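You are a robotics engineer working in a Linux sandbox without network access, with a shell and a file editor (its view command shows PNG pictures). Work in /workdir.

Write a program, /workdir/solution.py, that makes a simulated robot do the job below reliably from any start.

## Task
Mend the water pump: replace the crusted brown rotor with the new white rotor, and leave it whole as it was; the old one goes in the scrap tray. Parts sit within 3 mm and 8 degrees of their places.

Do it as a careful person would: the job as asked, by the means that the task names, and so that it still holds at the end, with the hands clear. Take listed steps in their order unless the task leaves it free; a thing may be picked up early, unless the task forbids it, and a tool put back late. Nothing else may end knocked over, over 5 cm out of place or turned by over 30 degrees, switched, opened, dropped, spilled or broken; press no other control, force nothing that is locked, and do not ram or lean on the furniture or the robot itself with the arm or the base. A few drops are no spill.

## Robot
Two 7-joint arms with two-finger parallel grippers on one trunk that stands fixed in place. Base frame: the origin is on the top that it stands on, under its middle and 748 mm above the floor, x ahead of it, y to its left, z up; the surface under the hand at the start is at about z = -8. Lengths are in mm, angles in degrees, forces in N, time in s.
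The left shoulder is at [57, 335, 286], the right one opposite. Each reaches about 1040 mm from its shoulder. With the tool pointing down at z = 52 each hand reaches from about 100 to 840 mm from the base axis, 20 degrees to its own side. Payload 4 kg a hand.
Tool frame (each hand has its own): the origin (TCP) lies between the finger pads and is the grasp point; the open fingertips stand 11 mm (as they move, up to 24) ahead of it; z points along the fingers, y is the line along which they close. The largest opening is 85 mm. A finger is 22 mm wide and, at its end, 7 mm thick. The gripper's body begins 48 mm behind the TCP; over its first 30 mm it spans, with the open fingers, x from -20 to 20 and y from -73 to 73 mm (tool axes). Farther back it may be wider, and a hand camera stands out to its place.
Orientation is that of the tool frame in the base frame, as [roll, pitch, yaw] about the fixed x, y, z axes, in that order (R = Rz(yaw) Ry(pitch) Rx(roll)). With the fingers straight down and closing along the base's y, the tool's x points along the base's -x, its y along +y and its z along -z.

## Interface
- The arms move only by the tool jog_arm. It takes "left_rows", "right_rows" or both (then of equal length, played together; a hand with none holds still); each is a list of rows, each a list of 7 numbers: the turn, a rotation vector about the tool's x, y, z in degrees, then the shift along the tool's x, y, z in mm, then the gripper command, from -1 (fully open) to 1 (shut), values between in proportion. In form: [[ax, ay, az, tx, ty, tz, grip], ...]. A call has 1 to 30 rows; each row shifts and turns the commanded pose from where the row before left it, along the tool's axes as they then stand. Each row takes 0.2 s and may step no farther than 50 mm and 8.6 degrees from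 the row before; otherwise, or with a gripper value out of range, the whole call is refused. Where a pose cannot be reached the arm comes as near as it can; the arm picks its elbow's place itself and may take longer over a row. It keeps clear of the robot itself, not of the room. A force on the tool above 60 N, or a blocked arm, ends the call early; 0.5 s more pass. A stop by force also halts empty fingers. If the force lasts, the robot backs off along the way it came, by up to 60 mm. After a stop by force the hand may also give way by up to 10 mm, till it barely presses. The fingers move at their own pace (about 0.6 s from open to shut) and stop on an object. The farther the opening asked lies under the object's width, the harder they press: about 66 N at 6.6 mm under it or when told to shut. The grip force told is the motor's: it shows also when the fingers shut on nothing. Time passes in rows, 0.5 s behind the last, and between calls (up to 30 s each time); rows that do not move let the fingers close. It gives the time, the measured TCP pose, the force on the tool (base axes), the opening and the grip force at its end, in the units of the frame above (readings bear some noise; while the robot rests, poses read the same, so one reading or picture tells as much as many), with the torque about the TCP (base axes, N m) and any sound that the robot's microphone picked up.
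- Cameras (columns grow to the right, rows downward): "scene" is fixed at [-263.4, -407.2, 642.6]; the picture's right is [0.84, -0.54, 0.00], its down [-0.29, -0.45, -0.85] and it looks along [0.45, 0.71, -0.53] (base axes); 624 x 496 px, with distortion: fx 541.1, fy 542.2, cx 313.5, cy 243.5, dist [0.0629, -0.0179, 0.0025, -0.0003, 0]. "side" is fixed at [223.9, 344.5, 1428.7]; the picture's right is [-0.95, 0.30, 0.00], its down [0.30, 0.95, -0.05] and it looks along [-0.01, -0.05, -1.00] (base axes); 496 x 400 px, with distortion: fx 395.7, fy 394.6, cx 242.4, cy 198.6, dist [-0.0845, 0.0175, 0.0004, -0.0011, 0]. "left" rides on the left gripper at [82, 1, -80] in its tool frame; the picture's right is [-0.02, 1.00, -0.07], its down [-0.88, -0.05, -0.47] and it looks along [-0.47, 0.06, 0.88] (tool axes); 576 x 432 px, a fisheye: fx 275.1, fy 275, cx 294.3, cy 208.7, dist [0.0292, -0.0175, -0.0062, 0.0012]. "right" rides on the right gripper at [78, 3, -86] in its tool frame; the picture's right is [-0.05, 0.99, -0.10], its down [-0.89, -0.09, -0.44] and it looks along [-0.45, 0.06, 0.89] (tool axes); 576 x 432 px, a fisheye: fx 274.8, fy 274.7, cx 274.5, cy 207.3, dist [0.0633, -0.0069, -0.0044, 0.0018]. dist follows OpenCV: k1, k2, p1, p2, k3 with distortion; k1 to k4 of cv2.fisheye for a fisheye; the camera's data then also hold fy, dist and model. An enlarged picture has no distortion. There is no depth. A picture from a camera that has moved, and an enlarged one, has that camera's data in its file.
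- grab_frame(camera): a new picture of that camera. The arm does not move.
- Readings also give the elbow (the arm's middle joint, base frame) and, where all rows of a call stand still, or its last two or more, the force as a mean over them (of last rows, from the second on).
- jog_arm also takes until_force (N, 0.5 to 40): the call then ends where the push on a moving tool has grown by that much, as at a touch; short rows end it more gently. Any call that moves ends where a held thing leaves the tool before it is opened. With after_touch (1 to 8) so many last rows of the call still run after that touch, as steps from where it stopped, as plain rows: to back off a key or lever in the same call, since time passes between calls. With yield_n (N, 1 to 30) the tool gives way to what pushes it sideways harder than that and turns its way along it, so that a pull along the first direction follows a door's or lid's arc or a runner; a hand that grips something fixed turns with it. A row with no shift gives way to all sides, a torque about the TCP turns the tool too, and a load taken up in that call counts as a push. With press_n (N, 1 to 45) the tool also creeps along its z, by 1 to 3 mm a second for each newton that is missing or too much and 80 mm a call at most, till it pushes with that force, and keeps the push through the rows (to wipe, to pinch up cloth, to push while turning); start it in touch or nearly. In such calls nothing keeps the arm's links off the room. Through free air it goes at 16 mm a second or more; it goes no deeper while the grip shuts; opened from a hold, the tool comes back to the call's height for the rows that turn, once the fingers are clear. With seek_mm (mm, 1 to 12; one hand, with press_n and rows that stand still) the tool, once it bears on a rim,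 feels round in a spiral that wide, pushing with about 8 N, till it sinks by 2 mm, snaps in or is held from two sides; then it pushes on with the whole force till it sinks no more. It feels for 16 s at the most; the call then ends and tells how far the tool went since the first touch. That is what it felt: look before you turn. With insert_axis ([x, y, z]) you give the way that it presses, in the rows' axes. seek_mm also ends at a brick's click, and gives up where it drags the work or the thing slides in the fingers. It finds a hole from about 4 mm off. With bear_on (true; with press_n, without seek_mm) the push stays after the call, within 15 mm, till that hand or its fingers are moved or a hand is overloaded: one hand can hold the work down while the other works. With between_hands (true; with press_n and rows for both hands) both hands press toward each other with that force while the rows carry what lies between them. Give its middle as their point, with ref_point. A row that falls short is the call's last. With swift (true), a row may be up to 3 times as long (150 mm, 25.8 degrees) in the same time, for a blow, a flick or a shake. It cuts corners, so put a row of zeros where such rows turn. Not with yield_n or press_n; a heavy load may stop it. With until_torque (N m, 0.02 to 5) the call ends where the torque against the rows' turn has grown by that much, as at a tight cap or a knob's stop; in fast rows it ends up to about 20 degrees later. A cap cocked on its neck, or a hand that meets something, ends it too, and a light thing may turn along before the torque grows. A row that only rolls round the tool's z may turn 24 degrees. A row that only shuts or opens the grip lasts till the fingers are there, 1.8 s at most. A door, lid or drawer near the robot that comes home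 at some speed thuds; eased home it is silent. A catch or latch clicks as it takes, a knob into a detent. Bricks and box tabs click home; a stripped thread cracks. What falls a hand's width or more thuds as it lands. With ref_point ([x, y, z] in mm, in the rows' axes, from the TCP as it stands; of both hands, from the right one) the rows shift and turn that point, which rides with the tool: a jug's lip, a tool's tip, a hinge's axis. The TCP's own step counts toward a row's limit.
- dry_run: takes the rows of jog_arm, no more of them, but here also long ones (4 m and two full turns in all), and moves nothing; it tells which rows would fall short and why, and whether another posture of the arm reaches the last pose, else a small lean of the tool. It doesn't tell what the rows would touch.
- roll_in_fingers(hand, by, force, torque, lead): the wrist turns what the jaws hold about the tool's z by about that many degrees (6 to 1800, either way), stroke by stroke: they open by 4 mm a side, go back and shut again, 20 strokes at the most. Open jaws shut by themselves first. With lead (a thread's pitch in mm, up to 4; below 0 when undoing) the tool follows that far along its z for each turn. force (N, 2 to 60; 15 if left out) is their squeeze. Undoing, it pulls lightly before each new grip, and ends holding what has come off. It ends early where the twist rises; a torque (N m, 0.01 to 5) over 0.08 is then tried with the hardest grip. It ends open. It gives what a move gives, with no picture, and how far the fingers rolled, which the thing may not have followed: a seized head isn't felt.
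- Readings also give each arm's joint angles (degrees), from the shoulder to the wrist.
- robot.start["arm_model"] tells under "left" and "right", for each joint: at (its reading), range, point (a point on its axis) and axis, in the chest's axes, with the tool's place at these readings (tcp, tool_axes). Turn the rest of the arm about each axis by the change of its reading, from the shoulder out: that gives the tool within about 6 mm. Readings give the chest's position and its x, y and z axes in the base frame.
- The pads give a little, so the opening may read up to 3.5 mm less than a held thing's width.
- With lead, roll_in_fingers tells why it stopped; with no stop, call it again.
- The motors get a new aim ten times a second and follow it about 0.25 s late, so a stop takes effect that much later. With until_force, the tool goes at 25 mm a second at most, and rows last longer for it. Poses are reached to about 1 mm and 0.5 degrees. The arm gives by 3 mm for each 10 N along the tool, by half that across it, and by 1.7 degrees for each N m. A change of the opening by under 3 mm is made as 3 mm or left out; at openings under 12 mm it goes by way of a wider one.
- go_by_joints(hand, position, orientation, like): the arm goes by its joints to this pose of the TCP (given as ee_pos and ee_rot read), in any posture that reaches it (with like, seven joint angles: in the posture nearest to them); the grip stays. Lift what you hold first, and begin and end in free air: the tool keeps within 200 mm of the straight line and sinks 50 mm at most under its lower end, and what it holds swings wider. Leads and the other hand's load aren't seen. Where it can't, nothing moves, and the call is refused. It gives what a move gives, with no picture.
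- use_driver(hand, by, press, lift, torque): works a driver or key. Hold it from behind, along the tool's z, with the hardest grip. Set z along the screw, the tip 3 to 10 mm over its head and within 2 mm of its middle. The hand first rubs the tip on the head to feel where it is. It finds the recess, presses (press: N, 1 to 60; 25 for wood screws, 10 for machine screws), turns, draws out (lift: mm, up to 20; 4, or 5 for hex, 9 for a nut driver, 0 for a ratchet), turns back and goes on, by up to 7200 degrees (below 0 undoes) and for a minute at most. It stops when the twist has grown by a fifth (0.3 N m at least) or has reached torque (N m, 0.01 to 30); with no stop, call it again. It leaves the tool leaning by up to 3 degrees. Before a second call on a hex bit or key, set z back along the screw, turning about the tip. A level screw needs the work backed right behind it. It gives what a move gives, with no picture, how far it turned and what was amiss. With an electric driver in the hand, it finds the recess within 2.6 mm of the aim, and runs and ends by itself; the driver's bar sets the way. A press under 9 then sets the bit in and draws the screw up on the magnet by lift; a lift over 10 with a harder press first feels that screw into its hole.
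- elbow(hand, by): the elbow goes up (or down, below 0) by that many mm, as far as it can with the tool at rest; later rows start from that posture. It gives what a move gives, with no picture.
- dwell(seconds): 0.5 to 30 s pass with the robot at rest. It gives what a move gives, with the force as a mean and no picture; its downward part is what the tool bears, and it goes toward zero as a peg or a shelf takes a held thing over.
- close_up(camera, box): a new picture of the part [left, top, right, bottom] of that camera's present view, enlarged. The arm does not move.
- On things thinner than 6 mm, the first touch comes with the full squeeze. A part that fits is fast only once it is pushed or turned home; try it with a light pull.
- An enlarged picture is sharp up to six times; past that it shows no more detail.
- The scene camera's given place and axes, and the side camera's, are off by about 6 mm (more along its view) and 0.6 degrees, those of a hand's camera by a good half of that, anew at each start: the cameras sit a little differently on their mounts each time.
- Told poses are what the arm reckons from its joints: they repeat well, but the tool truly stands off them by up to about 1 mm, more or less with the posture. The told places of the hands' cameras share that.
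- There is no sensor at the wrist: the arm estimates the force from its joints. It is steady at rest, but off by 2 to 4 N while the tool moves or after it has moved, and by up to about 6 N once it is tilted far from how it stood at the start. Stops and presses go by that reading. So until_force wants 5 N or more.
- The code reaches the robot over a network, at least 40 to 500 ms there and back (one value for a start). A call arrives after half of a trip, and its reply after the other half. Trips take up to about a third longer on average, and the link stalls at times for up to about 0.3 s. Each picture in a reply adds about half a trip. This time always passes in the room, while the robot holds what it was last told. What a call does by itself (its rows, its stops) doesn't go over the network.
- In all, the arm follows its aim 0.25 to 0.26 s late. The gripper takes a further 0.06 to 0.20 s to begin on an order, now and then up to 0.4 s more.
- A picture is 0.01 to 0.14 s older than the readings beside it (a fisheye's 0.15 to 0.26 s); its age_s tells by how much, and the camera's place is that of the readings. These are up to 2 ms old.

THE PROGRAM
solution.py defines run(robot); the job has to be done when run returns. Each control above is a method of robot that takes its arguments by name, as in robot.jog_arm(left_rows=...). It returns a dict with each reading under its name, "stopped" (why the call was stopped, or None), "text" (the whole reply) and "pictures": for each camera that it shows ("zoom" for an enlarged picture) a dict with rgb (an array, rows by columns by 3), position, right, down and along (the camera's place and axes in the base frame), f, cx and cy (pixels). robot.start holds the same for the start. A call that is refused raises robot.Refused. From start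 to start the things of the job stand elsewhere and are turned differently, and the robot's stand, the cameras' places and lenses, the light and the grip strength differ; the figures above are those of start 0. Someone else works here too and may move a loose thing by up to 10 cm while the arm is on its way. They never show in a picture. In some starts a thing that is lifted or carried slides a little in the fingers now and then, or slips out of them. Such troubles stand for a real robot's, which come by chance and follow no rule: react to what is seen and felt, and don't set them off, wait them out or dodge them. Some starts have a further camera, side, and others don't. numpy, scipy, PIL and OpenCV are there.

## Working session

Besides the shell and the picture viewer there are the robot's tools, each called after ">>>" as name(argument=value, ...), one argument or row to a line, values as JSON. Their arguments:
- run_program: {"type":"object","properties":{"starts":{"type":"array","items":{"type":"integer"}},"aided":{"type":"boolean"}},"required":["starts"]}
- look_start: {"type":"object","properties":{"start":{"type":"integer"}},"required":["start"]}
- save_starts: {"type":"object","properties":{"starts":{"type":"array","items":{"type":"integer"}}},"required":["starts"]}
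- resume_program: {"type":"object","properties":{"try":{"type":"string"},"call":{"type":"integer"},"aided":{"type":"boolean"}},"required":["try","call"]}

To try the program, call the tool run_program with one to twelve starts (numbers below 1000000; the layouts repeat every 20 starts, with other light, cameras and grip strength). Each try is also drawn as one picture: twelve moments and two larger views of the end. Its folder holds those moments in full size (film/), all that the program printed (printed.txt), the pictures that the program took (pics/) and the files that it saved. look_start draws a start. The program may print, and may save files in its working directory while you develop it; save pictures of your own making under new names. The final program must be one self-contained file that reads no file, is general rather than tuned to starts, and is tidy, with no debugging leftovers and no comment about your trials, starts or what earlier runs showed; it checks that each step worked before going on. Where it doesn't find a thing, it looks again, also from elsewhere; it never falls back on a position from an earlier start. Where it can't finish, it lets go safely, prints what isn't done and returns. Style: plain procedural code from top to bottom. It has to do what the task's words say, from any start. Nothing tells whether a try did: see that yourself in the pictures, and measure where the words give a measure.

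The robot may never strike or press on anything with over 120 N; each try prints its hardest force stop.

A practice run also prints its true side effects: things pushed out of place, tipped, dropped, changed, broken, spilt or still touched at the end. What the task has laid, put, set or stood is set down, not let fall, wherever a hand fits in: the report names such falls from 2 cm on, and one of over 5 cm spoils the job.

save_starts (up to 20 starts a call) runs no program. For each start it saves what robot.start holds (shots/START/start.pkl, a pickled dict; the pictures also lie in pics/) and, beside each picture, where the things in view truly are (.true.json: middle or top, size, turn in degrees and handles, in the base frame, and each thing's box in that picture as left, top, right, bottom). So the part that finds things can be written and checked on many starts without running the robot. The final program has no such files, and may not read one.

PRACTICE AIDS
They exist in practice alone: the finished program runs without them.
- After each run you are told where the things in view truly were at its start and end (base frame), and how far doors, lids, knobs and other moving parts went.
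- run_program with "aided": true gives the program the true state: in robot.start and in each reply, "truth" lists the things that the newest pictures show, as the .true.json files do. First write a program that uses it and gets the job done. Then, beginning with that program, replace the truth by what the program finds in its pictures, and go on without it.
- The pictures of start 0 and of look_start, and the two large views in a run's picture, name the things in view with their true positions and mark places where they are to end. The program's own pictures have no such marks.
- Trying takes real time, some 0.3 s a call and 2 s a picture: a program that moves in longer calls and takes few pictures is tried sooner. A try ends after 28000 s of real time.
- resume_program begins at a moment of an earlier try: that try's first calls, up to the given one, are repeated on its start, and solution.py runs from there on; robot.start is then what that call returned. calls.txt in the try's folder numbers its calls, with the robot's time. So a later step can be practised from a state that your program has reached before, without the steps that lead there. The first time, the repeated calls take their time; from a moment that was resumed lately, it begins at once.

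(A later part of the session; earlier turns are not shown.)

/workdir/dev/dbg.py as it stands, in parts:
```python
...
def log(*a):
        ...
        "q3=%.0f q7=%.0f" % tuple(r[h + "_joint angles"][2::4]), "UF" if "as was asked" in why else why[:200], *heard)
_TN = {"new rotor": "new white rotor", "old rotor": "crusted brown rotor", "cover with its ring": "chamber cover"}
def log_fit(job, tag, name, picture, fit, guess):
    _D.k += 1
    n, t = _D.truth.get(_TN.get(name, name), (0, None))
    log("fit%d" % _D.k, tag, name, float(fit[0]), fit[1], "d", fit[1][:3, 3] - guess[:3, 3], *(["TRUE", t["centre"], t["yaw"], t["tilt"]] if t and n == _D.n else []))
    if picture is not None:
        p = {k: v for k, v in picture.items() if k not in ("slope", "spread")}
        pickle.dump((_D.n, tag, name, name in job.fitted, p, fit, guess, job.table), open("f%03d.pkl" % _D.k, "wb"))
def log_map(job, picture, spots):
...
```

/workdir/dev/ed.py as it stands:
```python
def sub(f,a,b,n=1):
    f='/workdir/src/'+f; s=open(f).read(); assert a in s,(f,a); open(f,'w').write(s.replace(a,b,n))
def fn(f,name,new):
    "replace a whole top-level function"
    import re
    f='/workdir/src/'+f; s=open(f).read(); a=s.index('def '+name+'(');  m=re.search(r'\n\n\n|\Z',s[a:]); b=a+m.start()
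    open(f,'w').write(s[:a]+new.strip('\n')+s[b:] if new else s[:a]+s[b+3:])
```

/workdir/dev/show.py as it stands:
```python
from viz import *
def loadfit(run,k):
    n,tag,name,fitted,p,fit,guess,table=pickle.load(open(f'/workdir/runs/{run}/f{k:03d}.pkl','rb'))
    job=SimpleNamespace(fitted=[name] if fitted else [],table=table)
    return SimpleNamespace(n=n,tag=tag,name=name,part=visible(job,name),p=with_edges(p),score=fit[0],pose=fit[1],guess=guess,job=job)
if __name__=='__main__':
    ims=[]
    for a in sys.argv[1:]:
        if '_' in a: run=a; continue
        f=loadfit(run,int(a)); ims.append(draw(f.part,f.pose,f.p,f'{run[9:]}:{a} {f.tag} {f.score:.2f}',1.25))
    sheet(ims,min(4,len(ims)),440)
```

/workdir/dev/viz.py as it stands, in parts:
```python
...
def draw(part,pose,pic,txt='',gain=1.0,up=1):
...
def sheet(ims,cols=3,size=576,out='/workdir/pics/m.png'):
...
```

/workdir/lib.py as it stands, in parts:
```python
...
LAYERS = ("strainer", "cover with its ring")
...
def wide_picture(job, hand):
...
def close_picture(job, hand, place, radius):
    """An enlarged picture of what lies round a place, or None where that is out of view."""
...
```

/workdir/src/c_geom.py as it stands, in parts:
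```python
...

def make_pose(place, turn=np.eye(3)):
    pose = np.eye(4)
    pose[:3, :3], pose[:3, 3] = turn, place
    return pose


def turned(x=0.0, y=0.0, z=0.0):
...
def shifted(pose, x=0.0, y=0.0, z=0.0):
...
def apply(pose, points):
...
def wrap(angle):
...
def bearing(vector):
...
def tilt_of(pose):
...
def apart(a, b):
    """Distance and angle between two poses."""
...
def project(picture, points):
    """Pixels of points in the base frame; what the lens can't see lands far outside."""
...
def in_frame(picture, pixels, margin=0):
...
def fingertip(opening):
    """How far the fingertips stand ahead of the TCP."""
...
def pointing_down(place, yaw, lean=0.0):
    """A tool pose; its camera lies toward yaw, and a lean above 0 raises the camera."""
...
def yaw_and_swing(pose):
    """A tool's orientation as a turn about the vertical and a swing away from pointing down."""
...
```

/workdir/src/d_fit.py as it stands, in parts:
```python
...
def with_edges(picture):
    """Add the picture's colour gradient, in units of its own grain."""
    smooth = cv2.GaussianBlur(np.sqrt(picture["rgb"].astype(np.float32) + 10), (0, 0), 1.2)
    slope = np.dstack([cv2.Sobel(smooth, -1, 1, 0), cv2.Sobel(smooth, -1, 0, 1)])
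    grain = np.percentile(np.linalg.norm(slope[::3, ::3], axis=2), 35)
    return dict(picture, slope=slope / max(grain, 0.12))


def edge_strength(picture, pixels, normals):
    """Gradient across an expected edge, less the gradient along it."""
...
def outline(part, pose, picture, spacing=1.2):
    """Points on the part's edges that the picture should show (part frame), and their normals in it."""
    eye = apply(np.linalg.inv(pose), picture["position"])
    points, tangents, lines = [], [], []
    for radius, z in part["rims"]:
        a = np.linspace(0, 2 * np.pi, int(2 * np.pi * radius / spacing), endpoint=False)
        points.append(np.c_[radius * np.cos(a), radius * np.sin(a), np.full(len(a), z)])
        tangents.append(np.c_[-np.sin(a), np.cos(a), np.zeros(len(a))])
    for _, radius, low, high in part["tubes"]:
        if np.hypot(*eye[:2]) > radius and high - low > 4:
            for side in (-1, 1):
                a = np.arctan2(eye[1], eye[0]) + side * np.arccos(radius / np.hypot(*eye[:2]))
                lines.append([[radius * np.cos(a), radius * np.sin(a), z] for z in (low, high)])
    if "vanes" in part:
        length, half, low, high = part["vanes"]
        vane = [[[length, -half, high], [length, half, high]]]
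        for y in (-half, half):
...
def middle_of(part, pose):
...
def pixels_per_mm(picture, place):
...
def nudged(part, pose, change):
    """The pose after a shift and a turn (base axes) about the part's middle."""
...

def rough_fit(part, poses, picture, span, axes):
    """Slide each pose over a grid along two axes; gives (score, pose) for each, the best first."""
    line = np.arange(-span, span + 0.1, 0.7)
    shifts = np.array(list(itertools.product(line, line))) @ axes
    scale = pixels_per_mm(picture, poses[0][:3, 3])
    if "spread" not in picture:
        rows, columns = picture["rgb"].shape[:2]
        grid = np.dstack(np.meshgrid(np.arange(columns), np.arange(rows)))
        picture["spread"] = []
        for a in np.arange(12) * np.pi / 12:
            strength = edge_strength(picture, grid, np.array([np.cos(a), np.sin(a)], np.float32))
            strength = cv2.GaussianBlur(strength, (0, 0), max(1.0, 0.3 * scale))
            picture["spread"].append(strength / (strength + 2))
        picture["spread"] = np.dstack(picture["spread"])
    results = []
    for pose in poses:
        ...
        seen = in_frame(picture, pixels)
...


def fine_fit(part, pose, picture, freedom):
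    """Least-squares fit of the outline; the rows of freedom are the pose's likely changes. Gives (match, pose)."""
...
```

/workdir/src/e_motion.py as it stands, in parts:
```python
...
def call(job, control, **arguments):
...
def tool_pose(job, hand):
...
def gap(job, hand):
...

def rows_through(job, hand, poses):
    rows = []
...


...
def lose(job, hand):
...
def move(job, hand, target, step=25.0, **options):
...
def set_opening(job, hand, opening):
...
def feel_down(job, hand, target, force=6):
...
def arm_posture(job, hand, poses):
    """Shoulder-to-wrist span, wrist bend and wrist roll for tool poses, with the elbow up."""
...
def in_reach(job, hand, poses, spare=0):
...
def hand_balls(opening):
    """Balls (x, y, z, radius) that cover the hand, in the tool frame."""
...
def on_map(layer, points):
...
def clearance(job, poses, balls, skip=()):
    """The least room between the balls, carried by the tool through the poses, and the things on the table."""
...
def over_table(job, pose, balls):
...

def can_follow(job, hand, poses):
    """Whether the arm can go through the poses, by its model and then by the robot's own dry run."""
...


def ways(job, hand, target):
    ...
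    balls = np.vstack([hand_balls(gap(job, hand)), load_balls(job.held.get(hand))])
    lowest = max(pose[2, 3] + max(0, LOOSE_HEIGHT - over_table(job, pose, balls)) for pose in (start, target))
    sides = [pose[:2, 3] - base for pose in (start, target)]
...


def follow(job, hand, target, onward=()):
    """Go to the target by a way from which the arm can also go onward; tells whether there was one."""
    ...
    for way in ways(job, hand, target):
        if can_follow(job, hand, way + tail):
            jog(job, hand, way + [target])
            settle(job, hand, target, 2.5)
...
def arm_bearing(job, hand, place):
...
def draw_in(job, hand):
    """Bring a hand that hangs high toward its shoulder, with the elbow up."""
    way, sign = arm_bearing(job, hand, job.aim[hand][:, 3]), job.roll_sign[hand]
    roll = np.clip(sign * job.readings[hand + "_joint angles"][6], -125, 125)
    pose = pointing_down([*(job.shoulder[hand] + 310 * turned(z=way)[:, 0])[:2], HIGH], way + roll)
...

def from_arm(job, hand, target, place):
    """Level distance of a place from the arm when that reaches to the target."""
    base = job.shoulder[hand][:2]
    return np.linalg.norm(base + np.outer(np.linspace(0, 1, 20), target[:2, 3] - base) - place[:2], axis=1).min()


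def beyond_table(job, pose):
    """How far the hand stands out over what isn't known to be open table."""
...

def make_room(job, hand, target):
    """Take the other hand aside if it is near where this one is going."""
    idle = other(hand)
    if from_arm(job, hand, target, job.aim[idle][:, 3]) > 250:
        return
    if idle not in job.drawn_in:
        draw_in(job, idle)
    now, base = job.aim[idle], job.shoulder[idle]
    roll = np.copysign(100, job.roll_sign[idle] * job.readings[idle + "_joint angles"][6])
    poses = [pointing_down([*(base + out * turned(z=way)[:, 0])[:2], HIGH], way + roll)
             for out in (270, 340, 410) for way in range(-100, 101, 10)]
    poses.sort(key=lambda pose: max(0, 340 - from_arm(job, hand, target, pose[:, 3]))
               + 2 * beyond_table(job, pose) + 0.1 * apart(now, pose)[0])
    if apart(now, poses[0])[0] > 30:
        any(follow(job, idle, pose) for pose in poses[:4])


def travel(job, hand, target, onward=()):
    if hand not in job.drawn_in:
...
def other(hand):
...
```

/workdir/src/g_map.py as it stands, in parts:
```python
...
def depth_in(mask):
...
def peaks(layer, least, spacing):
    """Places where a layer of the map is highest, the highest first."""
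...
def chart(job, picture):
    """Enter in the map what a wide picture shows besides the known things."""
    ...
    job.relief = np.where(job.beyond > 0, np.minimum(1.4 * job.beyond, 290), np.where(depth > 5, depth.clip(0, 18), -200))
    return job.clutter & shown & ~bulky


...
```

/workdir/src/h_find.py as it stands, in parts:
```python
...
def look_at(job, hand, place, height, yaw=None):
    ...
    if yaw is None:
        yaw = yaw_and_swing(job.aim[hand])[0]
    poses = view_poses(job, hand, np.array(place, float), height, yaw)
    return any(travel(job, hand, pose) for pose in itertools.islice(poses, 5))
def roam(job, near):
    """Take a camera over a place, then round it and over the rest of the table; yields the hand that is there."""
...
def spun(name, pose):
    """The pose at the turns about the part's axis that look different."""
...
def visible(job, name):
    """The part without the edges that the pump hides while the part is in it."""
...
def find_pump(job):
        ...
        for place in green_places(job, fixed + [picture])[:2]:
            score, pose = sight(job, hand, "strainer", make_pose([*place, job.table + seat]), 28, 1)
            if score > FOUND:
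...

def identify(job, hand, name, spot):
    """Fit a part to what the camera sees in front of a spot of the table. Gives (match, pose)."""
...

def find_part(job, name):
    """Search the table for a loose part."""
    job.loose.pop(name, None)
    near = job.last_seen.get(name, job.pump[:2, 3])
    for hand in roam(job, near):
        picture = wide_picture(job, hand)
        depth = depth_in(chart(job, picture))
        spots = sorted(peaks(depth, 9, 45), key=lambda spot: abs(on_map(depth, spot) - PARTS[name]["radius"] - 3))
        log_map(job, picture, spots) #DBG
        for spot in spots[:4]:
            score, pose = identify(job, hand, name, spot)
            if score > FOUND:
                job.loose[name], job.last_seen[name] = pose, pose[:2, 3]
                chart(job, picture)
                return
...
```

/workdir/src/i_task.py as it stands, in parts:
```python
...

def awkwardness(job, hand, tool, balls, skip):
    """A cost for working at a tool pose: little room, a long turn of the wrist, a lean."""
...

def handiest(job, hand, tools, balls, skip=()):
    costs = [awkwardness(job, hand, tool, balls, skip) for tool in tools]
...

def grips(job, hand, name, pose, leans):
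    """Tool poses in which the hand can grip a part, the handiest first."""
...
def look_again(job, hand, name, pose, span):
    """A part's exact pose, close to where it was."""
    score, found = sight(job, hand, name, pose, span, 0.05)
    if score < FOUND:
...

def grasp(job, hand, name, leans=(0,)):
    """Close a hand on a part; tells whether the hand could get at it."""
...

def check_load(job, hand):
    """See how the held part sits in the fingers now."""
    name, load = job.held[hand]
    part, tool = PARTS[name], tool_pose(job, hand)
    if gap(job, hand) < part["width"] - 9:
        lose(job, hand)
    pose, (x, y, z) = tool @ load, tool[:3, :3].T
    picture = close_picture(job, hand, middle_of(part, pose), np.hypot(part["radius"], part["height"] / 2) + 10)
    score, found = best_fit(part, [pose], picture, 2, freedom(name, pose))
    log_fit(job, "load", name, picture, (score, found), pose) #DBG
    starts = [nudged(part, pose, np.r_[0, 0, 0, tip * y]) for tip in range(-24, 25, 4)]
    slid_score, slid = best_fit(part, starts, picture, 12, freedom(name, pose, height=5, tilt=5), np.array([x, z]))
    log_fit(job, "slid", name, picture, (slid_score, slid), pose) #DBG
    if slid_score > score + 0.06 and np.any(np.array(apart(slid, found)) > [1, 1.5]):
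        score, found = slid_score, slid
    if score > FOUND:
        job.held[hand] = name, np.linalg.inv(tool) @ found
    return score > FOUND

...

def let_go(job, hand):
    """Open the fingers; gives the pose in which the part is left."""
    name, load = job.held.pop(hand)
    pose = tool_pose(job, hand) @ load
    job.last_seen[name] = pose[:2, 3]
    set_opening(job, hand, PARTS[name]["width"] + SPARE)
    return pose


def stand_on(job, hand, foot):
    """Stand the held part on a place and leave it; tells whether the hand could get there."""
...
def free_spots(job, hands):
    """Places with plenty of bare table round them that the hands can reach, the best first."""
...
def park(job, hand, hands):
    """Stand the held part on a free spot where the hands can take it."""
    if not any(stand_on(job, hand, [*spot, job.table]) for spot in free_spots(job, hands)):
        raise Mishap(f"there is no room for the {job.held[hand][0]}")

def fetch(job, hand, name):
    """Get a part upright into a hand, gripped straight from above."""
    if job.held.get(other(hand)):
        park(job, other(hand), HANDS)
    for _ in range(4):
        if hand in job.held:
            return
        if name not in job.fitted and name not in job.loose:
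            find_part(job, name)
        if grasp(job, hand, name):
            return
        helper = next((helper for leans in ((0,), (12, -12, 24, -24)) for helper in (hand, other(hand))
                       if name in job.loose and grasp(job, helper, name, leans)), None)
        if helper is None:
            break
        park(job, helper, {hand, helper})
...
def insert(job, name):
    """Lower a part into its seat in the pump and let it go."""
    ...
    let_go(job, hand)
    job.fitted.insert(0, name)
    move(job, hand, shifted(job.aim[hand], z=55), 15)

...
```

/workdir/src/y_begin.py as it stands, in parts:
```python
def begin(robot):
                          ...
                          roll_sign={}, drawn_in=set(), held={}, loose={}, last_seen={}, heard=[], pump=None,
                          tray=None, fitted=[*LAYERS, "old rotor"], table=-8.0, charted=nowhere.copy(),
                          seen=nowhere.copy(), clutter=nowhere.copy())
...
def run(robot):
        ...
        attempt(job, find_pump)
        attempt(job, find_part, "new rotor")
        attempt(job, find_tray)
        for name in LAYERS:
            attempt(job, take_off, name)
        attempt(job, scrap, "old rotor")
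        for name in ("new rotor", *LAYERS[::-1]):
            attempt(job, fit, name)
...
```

```bash
cd /workdir; cat > src/b_parts.py <<'E'
# The parts. tubes: (inner radius, outer radius, bottom, top); rims: (radius, height) of sharp edges;
# vanes: (length, half thickness, bottom, top); rests: the tilts at which the part can lie; width: between
# the pads; bite: from the fingertips to the middle of the grip; hold, waist: the height of that middle in a grip
# straight from above and in any other; seat: the foot's height over the table in the whole pump; guide: how
# far above its seat the part can first meet the pump.
ROTOR = dict(tubes=[(0, 9.1, 0.6, 29.2), (0, 14, 29.2, 32), (0, 4, 32, 47)],
             rims=[(9.1, 0.6), (14, 29.2), (14, 32), (4, 47), (3, 48)], vanes=(13.7, 0.9, 32, 43.8), rests=[81],
             height=48, radius=14, width=25, bite=4.5, hold=39, waist=32, seat=50, guide=33)
RING = dict(tubes=[(10, 21, 0, 18)], rims=[(21, 0), (21, 18), (10, 0), (10, 18)], rests=[90],
            height=18, radius=21, width=42, bite=6.5, hold=10, waist=15.5, seat=99, guide=16)
COVER = dict(tubes=[(19.5, 22, 0, 19), (6, 22, 19, 21), (6, 9, 21, 36)],
             rims=[(22, 0), (19.5, 0), (22, 21), (9, 21), (9, 36), (6, 36)], rests=[90, 131, 180],
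             height=36, radius=22, width=44, bite=7, hold=11, waist=17, seat=78, guide=21, snaps=True)
STRAINER = dict(tubes=[(23, 26, 0.5, 45), (0, 26, 45, 47)], rims=[(26, 0.5), (23, 0), (26, 47), (25, 48)],
                rests=[90, 180], height=48, radius=26, width=52, bite=13, hold=30, waist=30, seat=74, guide=44,
                snaps=True)
BOTH = dict(COVER, tubes=COVER["tubes"] + [(10, 21, 21, 39)], rims=COVER["rims"] + [(21, 21), (21, 39), (10, 39)],
            rests=[91, 180], height=39)
BOTH["halves"] = (dict(BOTH, sides=BOTH["tubes"][3:], rims=BOTH["rims"][6:]),
                  dict(BOTH, sides=COVER["tubes"], rims=COVER["rims"]))
PARTS = {"strainer": STRAINER, "filter ring": RING, "cover": COVER, "cover with the ring": BOTH,
         "old rotor": ROTOR, "new rotor": ROTOR}

# Upright blocks: (x, y, yaw, half length, half width, rounding, height over the table).
PUMP_BLOCKS = [(0, 0, 0, 68, 48, 0, 12), (0, 0, 0, 36, 32, 0, 74), (46, 0, 0, 18, 9, 0, 66), (0, 0, 0, 0, 0, 23, 83)]
ROBOT_BLOCKS = [(0, 0, 0, 0, 0, 57, 80), (-8, 0, 0, 88, 30, 0, 118), (0, 0, 0, 0, 0, 22, 1200)]
TRAY_FLOOR = 4

HANDS = ("left", "right")
UPPER_ARM, FOREARM, HAND_LENGTH = 421, 314.4, 309.5
LOW, HIGH = 30, 365
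HOVER = 55
SPARE = 18
FOUND, SURE = 0.6, 0.8
LOOKOUTS = [(230, 0), (230, 300), (230, -300), (60, 130), (130, 560), (60, -130), (130, -560), (380, 0)]

# The map of the table top: rows run along x, columns along y.
CELL, MAP_CORNER = 2.0, np.array([-160.0, -840.0])
MAP = MAP_CORNER + CELL * np.dstack(np.mgrid[:400, :840])


class Mishap(Exception):
    """A step did not go as planned."""


E
sed -i 's/LOOSE_HEIGHT/LOW/' src/e_motion.py; sed -i 's/"cover with its ring": "chamber cover"/"cover with the ring": "chamber cover", "cover": "chamber cover"/' dev/dbg.py
cd dev; python - <<'E'
from ed import *
sub('d_fit.py','for _, radius, low, high in part["tubes"]:','for _, radius, low, high in part.get("sides", part["tubes"]):')
fn('d_fit.py','rough_fit','''
def edge_maps(picture, blur):
    """The picture's edges in twelve directions, blurred by so many pixels."""
    if blur not in picture["maps"]:
        rows, columns = picture["rgb"].shape[:2]
        grid = np.dstack(np.meshgrid(np.arange(columns), np.arange(rows)))
        maps = np.dstack([cv2.GaussianBlur(edge_strength(picture, grid, np.float32([np.cos(a), np.sin(a)])), (0, 0), blur)
                          for a in np.arange(12) * np.pi / 12])
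        picture["maps"][blur] = maps / (maps + 2)
    return picture["maps"][blur]


def rough_fit(part, poses, picture, span, axes):
    """Slide each pose over a grid along two axes; gives the poses at their best places, the best first."""
    step = np.clip(span / 15, 0.6, 1.4)
    line = step * np.arange(-round(span / step), round(span / step) + 1)
    shifts = np.array(list(itertools.product(line, line))) @ axes
    maps = edge_maps(picture, max(1, round(0.45 * step * pixels_per_mm(picture, poses[0][:3, 3]))))
    results = []
    for pose in poses:
        points, normals = outline(part, pose, picture, 2.0)
        pixels = project(picture, apply(pose, points)[None] + shifts[:, None])
        seen = in_frame(picture, pixels)
        at = np.rint(pixels * seen[..., None]).astype(int)
        way = np.rint(np.arctan2(normals[:, 1], normals[:, 0]) / np.pi * 12).astype(int) % 12
        score = (maps[at[..., 1], at[..., 0], way] * seen).sum(1) / max(len(points), 50)
        results.append((score.max(), shifted(pose, *shifts[np.argmax(score)])))
    return [pose for _, pose in sorted(results, key=first, reverse=True)]
''')
sub('d_fit.py','slope=slope / max(grain, 0.12))','slope=slope / max(grain, 0.12), maps={})')
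fn('d_fit.py','best_fit','''
def best_fit(part, poses, picture, span, play, axes=np.eye(3)[:2]):
    """The best (match, pose) near any of the poses; play is how far height and tilt may be off."""
    fits = [(0, poses[0])]
    for pose in rough_fit(part, poses, picture, span, axes)[:3 + len(poses) // 24] if picture else ():
        freedom = np.vstack([np.diag([5, 5, *play, play[1], 6 * np.hypot(*pose[:2, 2])]),
                             [0, 0, 0, *(6 * pose[:3, 2] * ("vanes" in part))]])
        if "halves" in part:
            ring, cover = part["halves"]
            ring_score, pose = fine_fit(ring, pose, picture, freedom)
            across = pose[:3, :2].T
            score, pose = fine_fit(cover, rough_fit(cover, [pose], picture, 1.2, across)[0], picture,
                                   np.c_[across, 0 * across])
            fits.append(((score + ring_score) / 2, pose))
        else:
            fits.append(fine_fit(part, pose, picture, freedom))
    return max(fits, key=first)
''')
sub('c_geom.py','def make_pose','def first(items):\n    return items[0]\n\n\ndef make_pose')
fn('e_motion.py','can_follow','''
def within_joints(job, hand, poses):
    """Whether the arm, by its model, can go on from where it is through the poses."""
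    span, bend, roll = arm_posture(job, hand, [job.aim[hand]] + poses)
    roll = np.unwrap(roll, period=360) + 360 * round((wrist_roll(job, hand) - roll[0]) / 360)
    return (abs(roll).max() < max(168, abs(roll[0]) + 2) and bend.max() < max(115, bend[0] + 1)
            and min(246, span[0] - 1) < span.min() and span.max() < max(730, span[0] + 1))


def rehearse(job, hand, poses):
    """What the robot's own dry run says of a way."""
    picks = sorted(set(np.linspace(0, len(poses) - 1, 30).round().astype(int)))
    try:
        return call(job, "dry_run", **rows_through(job, hand, [poses[i] for i in picks]))["text"]
    except job.robot.Refused:
        return "would fall short"
''')
sub('e_motion.py','def rows_through','''def wrist_roll(job, hand):
    return job.roll_sign[hand] * job.readings[hand + "_joint angles"][6]


def rows_through''')
sub('e_motion.py','''        if can_follow(job, hand, way + tail):
''','''        if not within_joints(job, hand, way + tail):
            continue
        verdict = rehearse(job, hand, way + tail)
        if "no clear posture" in verdict:
            break
        if "fall short" not in verdict:
''')
sub('e_motion.py','np.clip(sign * job.readings[hand + "_joint angles"][6], -125, 125)','np.clip(wrist_roll(job, hand), -120, 120)')
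fn('e_motion.py','make_room','''
def make_room(job, hand, target):
    """Take the other arm aside if it is near where this hand is going."""
    idle = other(hand)
    near_hand, near_elbow, near_shoulder = (from_arm(job, hand, target, place) for place in (
        job.aim[idle][:, 3], job.readings[idle + "_elbow"], job.shoulder[idle]))
    if near_hand > 270 and near_elbow > min(230, near_shoulder - 30):
        return
    if idle not in job.drawn_in:
        draw_in(job, idle)
    now, base, roll = job.aim[idle], job.shoulder[idle], np.clip(wrist_roll(job, idle), -80, 80)
    poses = [pointing_down([*(base + out * turned(z=way)[:, 0])[:2], HIGH], way + roll)
             for out in (290, 340) for way in range(-100, 101, 10)]
    poses.sort(key=lambda pose: max(0, 370 - from_arm(job, hand, target, pose[:, 3]))
               + 2 * beyond_table(job, pose) + 0.1 * apart(now, pose)[0])
    if apart(now, poses[0])[0] > 30:
        any(follow(job, idle, pose) for pose in poses[:4])
''')
fn('e_motion.py','from_arm','''
def from_arm(job, hand, target, place):
    """Level distance of a place from the arm when that reaches to the target."""
    wrist = apply(target, [0, 0, -HAND_LENGTH])
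    arm = np.vstack([np.linspace(job.shoulder[hand], wrist, 20), target[:3, 3]])
    return np.linalg.norm(arm[:, :2] - place[:2], axis=1).min()
''')
sub('g_map.py','    return job.clutter & shown & ~bulky\n','    return job.clutter & shown\n')
sub('h_find.py','''        yaw = yaw_and_swing(job.aim[hand])[0]
    poses''','''        yaw = arm_bearing(job, hand, place)
    poses''')
fn('h_find.py','freedom','')
fn('h_find.py','sight','''
def sight(job, hand, name, pose, span, rise=0.0, tips=()):
    """Fit a part near a pose to a new picture; it may be off in height by rise, and perhaps tipped about
    the fingers' closing line by one of the tips. Gives (match, pose)."""
    part = visible(job, name)
    picture = close_picture(job, hand, middle_of(part, pose), np.hypot(part["radius"], part["height"] / 2) + span + 3)
    starts = [shifted(start, z=z) for start in spun(name, pose) for z in {0, -rise, rise}]
    fit = best_fit(part, starts, picture, span, (rise, 0))
    log_fit(job, "sight", name, picture, fit, pose) #DBG
    if tips and fit[0] < 0.9:
        x, y, z = tool_pose(job, hand)[:3, :3].T
        starts = [nudged(part, fit[1] if fit[0] > FOUND else pose, np.r_[0, 0, 0, tip * y]) for tip in tips]
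        tipped = best_fit(part, starts, picture, span, (5, 5), np.array([x, z]))
        log_fit(job, "tipped", name, picture, tipped, pose) #DBG
        if tipped[0] > fit[0] + 0.06 and max(apart(tipped[1], fit[1])) > 1.3:
            return tipped
    return fit
''')
sub('h_find.py','job.table + seat]), 28, 1)','job.table + seat]), 24)')
fn('h_find.py','resting','''
def resting(name, place, turn):
    """The pose of a part that rests, so turned, with its middle over a place."""
    part = PARTS[name]
    low = min(z * turn[2, 2] - radius * np.hypot(*turn[:2, 2]) for radius, z in [(0, 0), *part["rims"]])
    return make_pose(place - np.r_[turn[:2, 2] * part["height"] / 2, low], turn)
''')
fn('h_find.py','identify','''
def identify(job, picture, name, place):
    """Fit a part, standing or lying near a place, to a picture. Gives (match, pose)."""
    part = PARTS[name]
    fits = [best_fit(part, spun(name, resting(name, place, np.eye(3))), picture, 21, (1, 0))]
    for tilt in part["rests"] if fits[0][0] < SURE else ():
        poses = [resting(name, place, turned(z=way) @ turned(y=tilt)) for way in range(0, 360, 5 if tilt < 180 else 360)]
        play = (1, 3 * (tilt < 180))
        fits.append(best_fit(part, spun(name, best_fit(part, poses, picture, 21, play)[1]), picture, 2, play))
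    log("scores", [fit[0] * 100 for fit in fits]) #DBG
    log_fit(job, "identify", name, picture, max(fits, key=first), make_pose(place)) #DBG
    return max(fits, key=first)


def likely_places(job, picture, name, near):
    """Where in a wide picture a loose part may be, the likeliest first."""
    part, depth = PARTS[name], depth_in(chart(job, picture))
    spots = sorted(peaks(depth, 9, 45), key=lambda spot: abs(on_map(depth, spot) - part["radius"] - 3)
                   + 0.03 * np.linalg.norm(spot - near) + 0.2 * on_map(job.beyond, spot) - 6 * on_map(job.seen, spot))
    log_map(job, picture, spots) #DBG
    eye = np.array(picture["position"])
    return [np.r_[spot + (eye[:2] - spot) * part["radius"] / (eye[2] - job.table), job.table] for spot in spots[:3]]
''')
fn('h_find.py','find_part','''
def find_part(job, name):
    """Search the table for a loose part."""
    near = job.last_seen.get(name, job.pump[:2, 3])
    for hand in roam(job, near):
        wide = wide_picture(job, hand)
        for place in likely_places(job, wide, name, near):
            score, pose = identify(job, close_picture(job, hand, place + [0, 0, 20], 55), name, place)
            if score > FOUND:
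                job.loose[name], job.last_seen[name] = pose, pose[:2, 3]
                chart(job, wide)
                return
    raise Mishap(f"the {name} is nowhere to be seen")
''')
fn('i_task.py','awkwardness','''
def awkwardness(job, hand, name, tool):
    """A cost for gripping or leaving a part at a tool pose: little room, a long turn of the wrist, a lean."""
    balls = np.vstack([hand_balls(PARTS[name]["width"] + spare) for spare in (0, SPARE)])
    skip = ("pump", *job.fitted) if name in job.fitted else (name,)
    if over_table(job, tool, balls) < 2.5 or not in_reach(job, hand, [tool, shifted(tool, z=HOVER + 15)], 4):
        return np.inf
    room = clearance(job, [shifted(tool, z=z) for z in np.linspace(0, HOVER, 4)], balls, skip)
    yaw, swing = yaw_and_swing(tool)
    turn = abs(wrap(yaw - arm_bearing(job, hand, job.pump[:, 3])))
    return 12 * max(0, 12 - room) + turn / 2 + np.linalg.norm(swing) if room > 0.5 else np.inf
''')
fn('i_task.py','handiest','''
def handiest(choices, costs):
    return [choices[i] for i in np.argsort(costs)[:6] if costs[i] < np.inf]
''')
fn('i_task.py','grips','''
def grips(job, hand, name, pose, manner):
    """Tool poses in which the hand can grip a part, the handiest first. The manner is "straight" from above,
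    "righting" (leaning so that the part can be turned up by a quarter) or "anyhow"."""
    part, tilt, heading = PARTS[name], tilt_of(pose), bearing(pose[:, 2])
    if manner != "anyhow" and (manner == "straight") != (tilt < 6):
        return []
    turn_up = (tilt if tilt < 110 else tilt - 90) * (manner == "righting")
    leans = (0,) if manner == "straight" else turn_up / 2 + np.array([0, 6, -6, 12, -12, 24, -24])
    if 6 < tilt < 174:
        ways = [way for lean in leans for way in ((heading, -lean), (heading + 180, lean))]
    elif manner == "straight" and "vanes" in part:
        ways = [(bearing(pose[:, 0]) + turn, 0) for turn in range(0, 360, 60)]
    else:
        ways = itertools.product(arm_bearing(job, hand, job.pump[:, 3]) + np.arange(0, 360, 20),
                                 {side * lean for lean in leans for side in (1, -1)})
    middle = apply(pose, [0, 0, part["hold" if manner == "straight" else "waist"]])
    tools, costs = [], []
    for yaw, lean in ways:
        tools.append(pointing_down(middle, yaw, lean) @ make_pose([0, 0, part["bite"] - fingertip(part["width"])]))
        standing = shifted(np.linalg.inv(pose) @ tools[-1], z=job.table)
        stands = turn_up != tilt or over_table(job, standing, hand_balls(part["width"])) > 3
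        costs.append(awkwardness(job, hand, name, tools[-1]) + 2 * abs(abs(lean) - turn_up / 2) if stands else np.inf)
    return handiest(tools, costs)
''')
sub('i_task.py','sight(job, hand, name, pose, span, 0.05)','sight(job, hand, name, pose, span, tips=(0, 5, -5) * (name in job.loose))')
sub('i_task.py','name, leans=(0,)):','name, manner):')
sub('i_task.py','name, pose, leans)','name, pose, manner)',5)
sub('i_task.py','z=55)','z=HOVER)',20)
fn('i_task.py','check_load','''
def check_load(job, hand):
    """See how the held part sits in the fingers now."""
    name, load = job.held[hand]
    if gap(job, hand) < PARTS[name]["width"] - 9:
        lose(job, hand)
    score, pose = sight(job, hand, name, tool_pose(job, hand) @ load, 10, tips=range(-28, 29, 4))
    if score > FOUND:
        job.held[hand] = name, np.linalg.inv(tool_pose(job, hand)) @ pose


def held_straight(job, hand):
    """Whether the held part is upright in the fingers, with their tips high enough to put it into the pump."""
    name, load = job.held[hand]
    part = PARTS[name]
    corners = apply(np.linalg.inv(load), [[x, 0, fingertip(part["width"])] for x in (-11, 11)])
    return tilt_of(load) > 165 and corners[:, 2].min() > part["hold"] - part["bite"] - 2.5
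''')
fn('i_task.py','placing','''
def placing(job, hand, place, yaw, tip=0):
    """The tool pose, at a yaw, that rests the held part on a place, upright or tipped over."""
    name, load = job.held[hand]
    turn = turned(z=yaw) @ turned(y=tip) @ turned(z=-bearing(load[1]) - 90)
    return resting(name, place, turn) @ np.linalg.inv(load)
''')
fn('i_task.py','stand_on','''
def put_down(job, hand, place, lying=False):
    """Leave the held part on a place; tells whether the hand could get there."""
    name, load = job.held[hand]
    tips = PARTS[name]["rests"][0] * np.array([1, -1] if lying else [0])
    ways = list(itertools.product(arm_bearing(job, hand, job.pump[:, 3]) + np.arange(0, 360, 20), tips))
    tools = [placing(job, hand, place, *way) for way in ways]
    costs = [awkwardness(job, hand, name, tool) for tool in tools]
    if lying:
        costs = [cost if cost < np.inf and grips(job, hand, name, tool @ load, "righting") else np.inf
                 for cost, tool in zip(costs, tools)]
    for way, tool in handiest(list(zip(ways, tools)), costs):
        if travel(job, hand, shifted(tool, z=LOW + 5), [tool]):
            break
    else:
        return False
    check_load(job, hand)
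    tool = placing(job, hand, place, *way)
    move(job, hand, shifted(tool, z=LOW))
    touched = move(job, hand, shifted(tool, z=7), 5, until_force=9) or feel_down(job, hand, shifted(tool, z=-6))
    if not touched or tool_pose(job, hand)[2, 3] > tool[2, 3] + 4:
        raise Mishap(f"the {name} found no footing")
    job.loose[name] = tool @ job.held[hand][1]
    let_go(job, hand)
    return True
''')
fn('i_task.py','let_go','''
def let_go(job, hand):
    name, load = job.held.pop(hand)
    job.last_seen[name] = (tool_pose(job, hand) @ load)[:2, 3]
    set_opening(job, hand, PARTS[name]["width"] + SPARE)
    move(job, hand, shifted(job.aim[hand], z=HOVER), 15)
''')
sub('i_task.py','''    job.fitted.insert(0, name)
    move(job, hand, shifted(job.aim[hand], z=HOVER), 15)''','''    job.fitted.insert(0, name)''')
sub('i_task.py','stand_on(job, hand, [*spot, job.table]) for spot in free_spots(job, hands))','put_down(job, hand, np.r_[spot, job.table], lying)\n               for lying in (False, True) for spot in free_spots(job, hands))')
sub('i_task.py','stand_on(','put_down(')
fn('i_task.py','fetch','''
def fetch(job, hand, name):
    """Get a part upright into a hand, gripped straight from above; till that can be done, either hand moves it."""
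    for _ in range(6):
        if hand in job.held and held_straight(job, hand):
            return
        for holder in list(job.held):
            park(job, holder, {hand, holder})
        if name not in job.fitted and name not in job.loose:
            find_part(job, name)
        helpers = (hand,) if name in job.fitted else (hand, other(hand))
        if not any(grasp(job, helper, name, manner) for manner in ("straight", "righting", "anyhow") for helper in helpers):
            break
    raise Mishap(f"no hand can get at the {name}")
''')
sub('y_begin.py','[*LAYERS, "old rotor"]','["strainer", "cover with the ring", "old rotor"]')
sub('y_begin.py','in LAYERS:','in ("strainer", "cover with the ring"):')
sub('y_begin.py','*LAYERS[::-1]','"cover with the ring", "strainer"')
E
sed -i 's/("slope", "spread")/("slope", "maps")/' dbg.py; cd ..; ./build.sh; cd dev; cat > t7.py <<'E'
from show import *
import time
lib.log=print; lib.log_fit=lambda *a:0
ims=[]
for k in range(24,32):
    f=loadfit('013_start3',k); t=time.time()
    s,p=identify(f.job,f.p,f.name,f.guess[:3,3]); print(k,round(s,2),middle_of(ROTOR,p),tilt_of(p),time.time()-t)
    ims.append(draw(ROTOR,p,f.p,'%.2f'%s,1.3))
sheet(ims,4,400)
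E
python t7.py | sed 's/np.float64//g' | cut -c1-100
```

```text
unused set()
scores [(35.3705083886844), (77.90622188074524)]
24 0.78 [234.04 283.78   6.14] 79.28325315604378 2.3484458923339844
scores [(26.785256802830805), (40.80783856806675)]
25 0.41 [260.88  75.66   5.71] 90.33009799618817 2.1266160011291504
scores [(37.8928932311932), (77.23230949617313)]
26 0.77 [234.18 283.4    6.19] 80.57103317272696 1.9904232025146484
scores [(15.175495502213296), (31.37943866368284)]
27 0.31 [ 306.68 -140.85    5.55] 81.36886158802773 1.9634246826171875
scores [(17.392686573132163), (29.714292897020606)]
28 0.3 [302.92  22.5    5.72] 86.26775353982144 2.075472831726074
scores [(27.77030067171878), (37.98610674304655)]
29 0.38 [191.57 402.64   5.69] 76.7205970502788 2.0376036167144775
scores [(35.70789706945568), (83.01705140316653)]
30 0.83 [237.05 283.5    5.21] 79.15661236088582 2.048336982727051
scores [(20.374739171361956), (30.769209400099378)]
31 0.31 [-122.32   40.07    5.66] 87.7082692257623 2.081622362136841
```

>>> run_program(
  starts=[3],
  aided=true,
)

```text
start 3: the program ran to its end; ended at 310 s after 199 calls; force stops 0; side effects: none; picture: runs/014_start3/film.png
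truly, at the start (base frame, mm): new white rotor middle [247.0, 204.0, 17.0], turned 140.0 degrees; filter ring middle [211.0, 98.0, 101.0], turned -97.0 degrees; chamber cover middle [211.0, 98.0, 89.0], turned -97.0 degrees; strainer middle [211.0, 98.0, 91.0], turned -97.0 degrees; pump scrap top [220.0, -134.0, -3.0], turned -78.0 degrees; pump leaflet middle [494.0, 125.0, 137.0], turned -90.0 degrees; rotor rest middle [197.0, 427.0, 1.0], turned -126.0 degrees; scrap tray middle [220.0, -134.0, 6.0], turned -78.0 degrees
truly, at the end (base frame, mm): new white rotor middle [212.0, 97.0, 67.0], turned 130.0 degrees; filter ring middle [210.0, 97.0, 101.0], turned -92.0 degrees; chamber cover middle [211.0, 98.0, 89.0], turned -96.0 degrees; strainer middle [211.0, 98.0, 91.0], turned -36.0 degrees; crusted brown rotor middle [223.0, -132.0, 21.0], turned -109.0 degrees; pump scrap top [220.0, -134.0, -3.0], turned -78.0 degrees; pump leaflet middle [494.0, 125.0, 137.0], turned -90.0 degrees; scrap tray middle [220.0, -134.0, 6.0], turned -78.0 degrees; rotor rest middle [197.0, 427.0, 1.0], turned -126.0 degrees
calls 199 t 310.1 heard 53:pop 73:pop 164:snap 186:snap | mishaps 193:the load left the fingers
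```

```bash
cd /workdir; awk '$1>=106' runs/014_start3/log.txt | sed 's/ q3=[^ ]* q7=[^ ]*//; s/  \. jog //' | cut -c1-190 | awk '$1<=128 || ($1>=150 && $1<=166) || $1>=176'
```

```text
106 r t155 7 <222.7 -132.1 55.2 y71 t179.9> F [0.9 -1.0 -0.3] g24.8 UF
107 r t156 1 <222.7 -132.1 55.1 y71 t179.9> F [0.9 -0.8 -1.2] g43.2 
108 r t157 4 <223.3 -132.0 110.7 y71 t179.9> F [1.0 -1.3 -1.6] g43.2 
109 fit22 sight old rotor 0.85 <223.3 -131.6 -3.4 y-109 t0.0> d [1.5 0.6 0.0] TRUE [223.0 -132.0 21.0] -109.00 0
109 fit23 tipped old rotor 0.85 <223.4 -131.4 -3.1 y-109 t0.1> d [1.6 0.8 0.4] TRUE [223.0 -132.0 21.0] -109.00 0
109 STEP fit new rotor
111 r t162 13 <246.9 203.9 105.8 y81 t179.5> F [1.1 -0.6 -0.6] g43.2 
112 r t163 2 <246.8 203.7 106.2 y81 t179.8> F [1.2 -0.2 -0.8] g43.2 
113 fit24 sight new rotor 0.87 <246.6 204.5 -7.3 y21 t0.0> d [-0.0 0.2 0.0] TRUE [247.0 204.0 17.0] 140.00 0
113 fit25 tipped new rotor 0.87 <246.6 204.6 -7.5 y21 t0.3> d [-0.0 0.3 -0.2] TRUE [247.0 204.0 17.0] 140.00 0
114 r t167 12 <247.7 204.6 51.2 y81 t179.8> F [1.5 -0.6 -1.0] g43.2 
115 r t168 1 <247.7 204.7 51.7 y81 t179.8> F [1.5 -0.7 -1.0] g43.2 
116 fit26 sight new rotor 0.88 <246.4 204.0 -7.3 y21 t0.0> d [-0.2 -0.6 0.0] TRUE [247.0 204.0 17.0] 140.00 0
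116 fit27 tipped new rotor 0.89 <246.5 204.0 -7.3 y21 t0.1> d [-0.1 -0.5 0.1] TRUE [247.0 204.0 17.0] 140.00 0
117 r t170 2 <246.1 204.2 51.3 y81 t179.8> F [1.4 -0.7 -0.6] g43.2 
118 r t171 1 <246.2 204.2 51.3 y81 t179.8> F [1.5 -0.7 -0.5] g24.8 
119 r t174 7 <246.1 203.5 67.1 y81 t179.8> F [0.7 -1.5 -1.5] g24.8 
120 r t175 5 <246.3 203.8 100.2 y81 t179.8> F [0.1 -0.2 -1.3] g24.8 
122 r t178 8 <209.4 97.8 153.7 y71 t180.0> F [0.8 0.1 -1.7] g24.8 
123 fit28 sight new rotor 0.87 <209.3 98.1 95.1 y11 t0.2> d [-0.1 0.5 -0.0] TRUE [209.0 98.0 119.0] 131.00 0
123 fit29 tipped new rotor 0.87 <209.2 98.3 95.3 y11 t0.4> d [-0.1 0.7 0.3] TRUE [209.0 98.0 119.0] 131.00 0
124 r t180 2 <209.7 97.5 137.5 y70 t179.5> F [0.4 -0.7 -1.2] g24.8 
125 r t181 2 <211.7 97.7 138.8 y71 t179.6> F [1.1 -0.2 -1.7] g24.8 
126 r t182 2 <209.9 98.0 138.1 y71 t179.8> F [1.5 0.1 -1.7] g24.8 
127 r t183 2 <210.1 97.6 138.4 y70 t179.5> F [1.5 -0.1 -1.5] g24.8 
128 r t189 21 <211.0 97.8 101.3 y70 t179.5> F [1.0 -0.8 -0.1] g24.8 UF
128 high [0.6 0.1 0.1]
150 r t224 3 <-8.1 184.1 56.6 y90 t179.7> F [0.9 -0.3 -1.4] g43.2 
152 r t229 20 <209.1 97.1 139.1 y70 t179.6> F [1.8 0.2 -0.9] g43.2 
153 fit32 sight cover with the ring 0.83 <208.8 97.0 113.1 y-96 t0.1> d [-0.6 -0.3 0.0] TRUE [209.0 96.0 131.0] -96.00 0
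153 fit33 tipped cover with the ring 0.84 <209.0 97.0 113.1 y-96 t0.4> d [-0.4 -0.3 0.1] TRUE [209.0 96.0 131.0] -96.00 0
154 r t232 2 <210.9 97.9 121.9 y70 t179.6> F [1.1 -0.4 -0.6] g43.2 
155 r t233 2 <211.0 97.9 121.8 y71 t179.6> F [0.9 -0.2 -0.7] g43.2 
156 r t234 2 <211.0 98.2 120.8 y71 t179.6> F [0.9 -0.4 -0.7] g43.2 
157 r t235 2 <210.4 98.8 121.8 y70 t179.8> F [0.5 -0.5 -0.8] g43.2 
158 r t239 15 <210.7 98.3 97.9 y70 t179.8> F [0.1 -0.8 -0.4] g43.2 UF
158 high [-0.1 0.2 1.3]
159 r t240 1 <210.7 98.3 97.8 y70 t179.8> F [0.3 -0.2 -1.5] g62.1 
160 r t242 4 <210.0 97.8 152.3 y70 t179.8> F [0.9 -0.9 -1.5] g62.1 
161 r t243 1 <210.1 97.8 152.7 y70 t179.8> F [1.1 -1.1 -1.4] g24.0 
162 r t244 2 <210.5 97.8 141.4 y70 t179.9> F [0.9 -0.9 -0.9] g24.0 
163 r t247 11 <210.9 99.0 134.8 y70 t179.9> F [1.1 -0.7 -0.2] g24.0 UF
163 top [0.4 1.0 1.1]
164 r t250 10 <211.0 99.6 133.7 y70 t179.6> F [-3.4 -10.7 43.9] g24.8  heard: snap
164 pressed [0.5 1.6 0.0]
165 r t252 6 <209.9 97.0 156.0 y70 t179.6> F [0.5 0.2 -0.9] g24.0 
166 r t253 2 <210.7 97.5 173.3 y71 t179.8> F [1.2 0.1 -1.5] g24.0 
166 STEP fit strainer
176 r t266 2 <80.1 123.4 31.1 y11 t179.9> F [1.1 -0.8 -1.2] g70.7 
177 r t268 2 <79.2 122.5 30.1 y11 t179.7> F [1.5 -0.1 -1.0] g70.7 
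178 r t269 2 <79.6 122.6 30.0 y10 t179.9> F [1.7 -0.2 -0.5] g70.7 
179 r t270 1 <79.6 122.7 30.2 y10 t179.9> F [1.9 0.2 -0.1] g51.2 
180 r t272 7 <79.9 122.9 46.2 y10 t179.9> F [2.6 -0.4 -1.8] g51.2 
181 r t274 6 <79.6 122.3 90.3 y10 t179.9> F [1.3 0.2 -1.3] g51.2 
183 r t278 13 <210.8 97.3 167.9 y70 t179.8> F [1.2 -0.3 -1.0] g51.2 
184 fit38 sight strainer 0.69 <210.4 97.2 130.3 y-36 t0.3> d [-0.2 -0.1 0.0] TRUE [211.0 97.0 155.0] -36.00 0
184 fit39 tipped strainer 0.83 <210.9 97.7 130.8 y-36 t0.2> d [0.3 0.4 0.5] TRUE [211.0 97.0 155.0] -36.00 0
185 r t280 2 <210.8 98.3 152.2 y71 t179.6> F [2.1 -0.1 -0.8] g51.2 
186 r t286 26 <210.8 97.7 104.0 y70 t179.9> F [1.2 -0.2 -1.4] g51.2 UF heard: snap
186 high [0.2 -0.5 -0.2]
187 r t287 1 <210.6 98.0 105.0 y71 t179.9> F [0.6 -0.7 -0.5] g70.4 
188 r t289 4 <210.8 97.6 159.8 y71 t179.9> F [1.3 -0.9 -0.7] g70.4 
189 r t290 1 <210.8 97.8 159.5 y71 t179.9> F [1.3 -0.8 -0.9] g24.5 
190 r t291 2 <210.7 97.9 147.0 y71 t179.9> F [1.1 0.1 -1.3] g24.5 
191 r t294 11 <210.7 98.1 138.9 y71 t179.9> F [1.1 0.0 0.2] g24.5 UF
191 top [0.2 0.1 0.2]
192 r t297 10 <210.3 99.8 138.3 y71 t179.6> F [-3.4 -10.6 44.1] g22.8 
192 pressed [-0.2 1.8 -0.4]
193 r t298 6 <211.3 99.8 138.7 y71 t180.0> F [1.1 -1.5 2.5] g22.4 stopped in row 2 (right hand): the held thing left the tool; the commanded pose is now the measured one
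193 MISHAP the load left the fingers
194 r t300 6 <210.8 99.6 193.8 y71 t179.9> F [1.6 -0.7 -0.5] g22.4 
194 STEP fit strainer
195 r t302 3 <210.5 98.1 146.6 y71 t179.9> F [2.2 -0.8 -0.9] g22.4 
196 r t304 11 <210.5 98.1 138.9 y71 t179.9> F [2.0 -1.6 0.4] g22.4 UF
196 top [0.0 0.1 0.2]
197 r t307 10 <210.6 98.2 138.2 y71 t179.8> F [-2.5 -14.4 43.7] g22.8 
197 pressed [0.1 0.2 -0.5]
198 r t309 6 <211.0 98.4 161.6 y71 t179.9> F [2.4 -1.4 -1.7] g22.4 
199 r t310 2 <210.3 97.9 178.3 y71 t179.6> F [1.0 -0.7 -2.2] g22.4 
```

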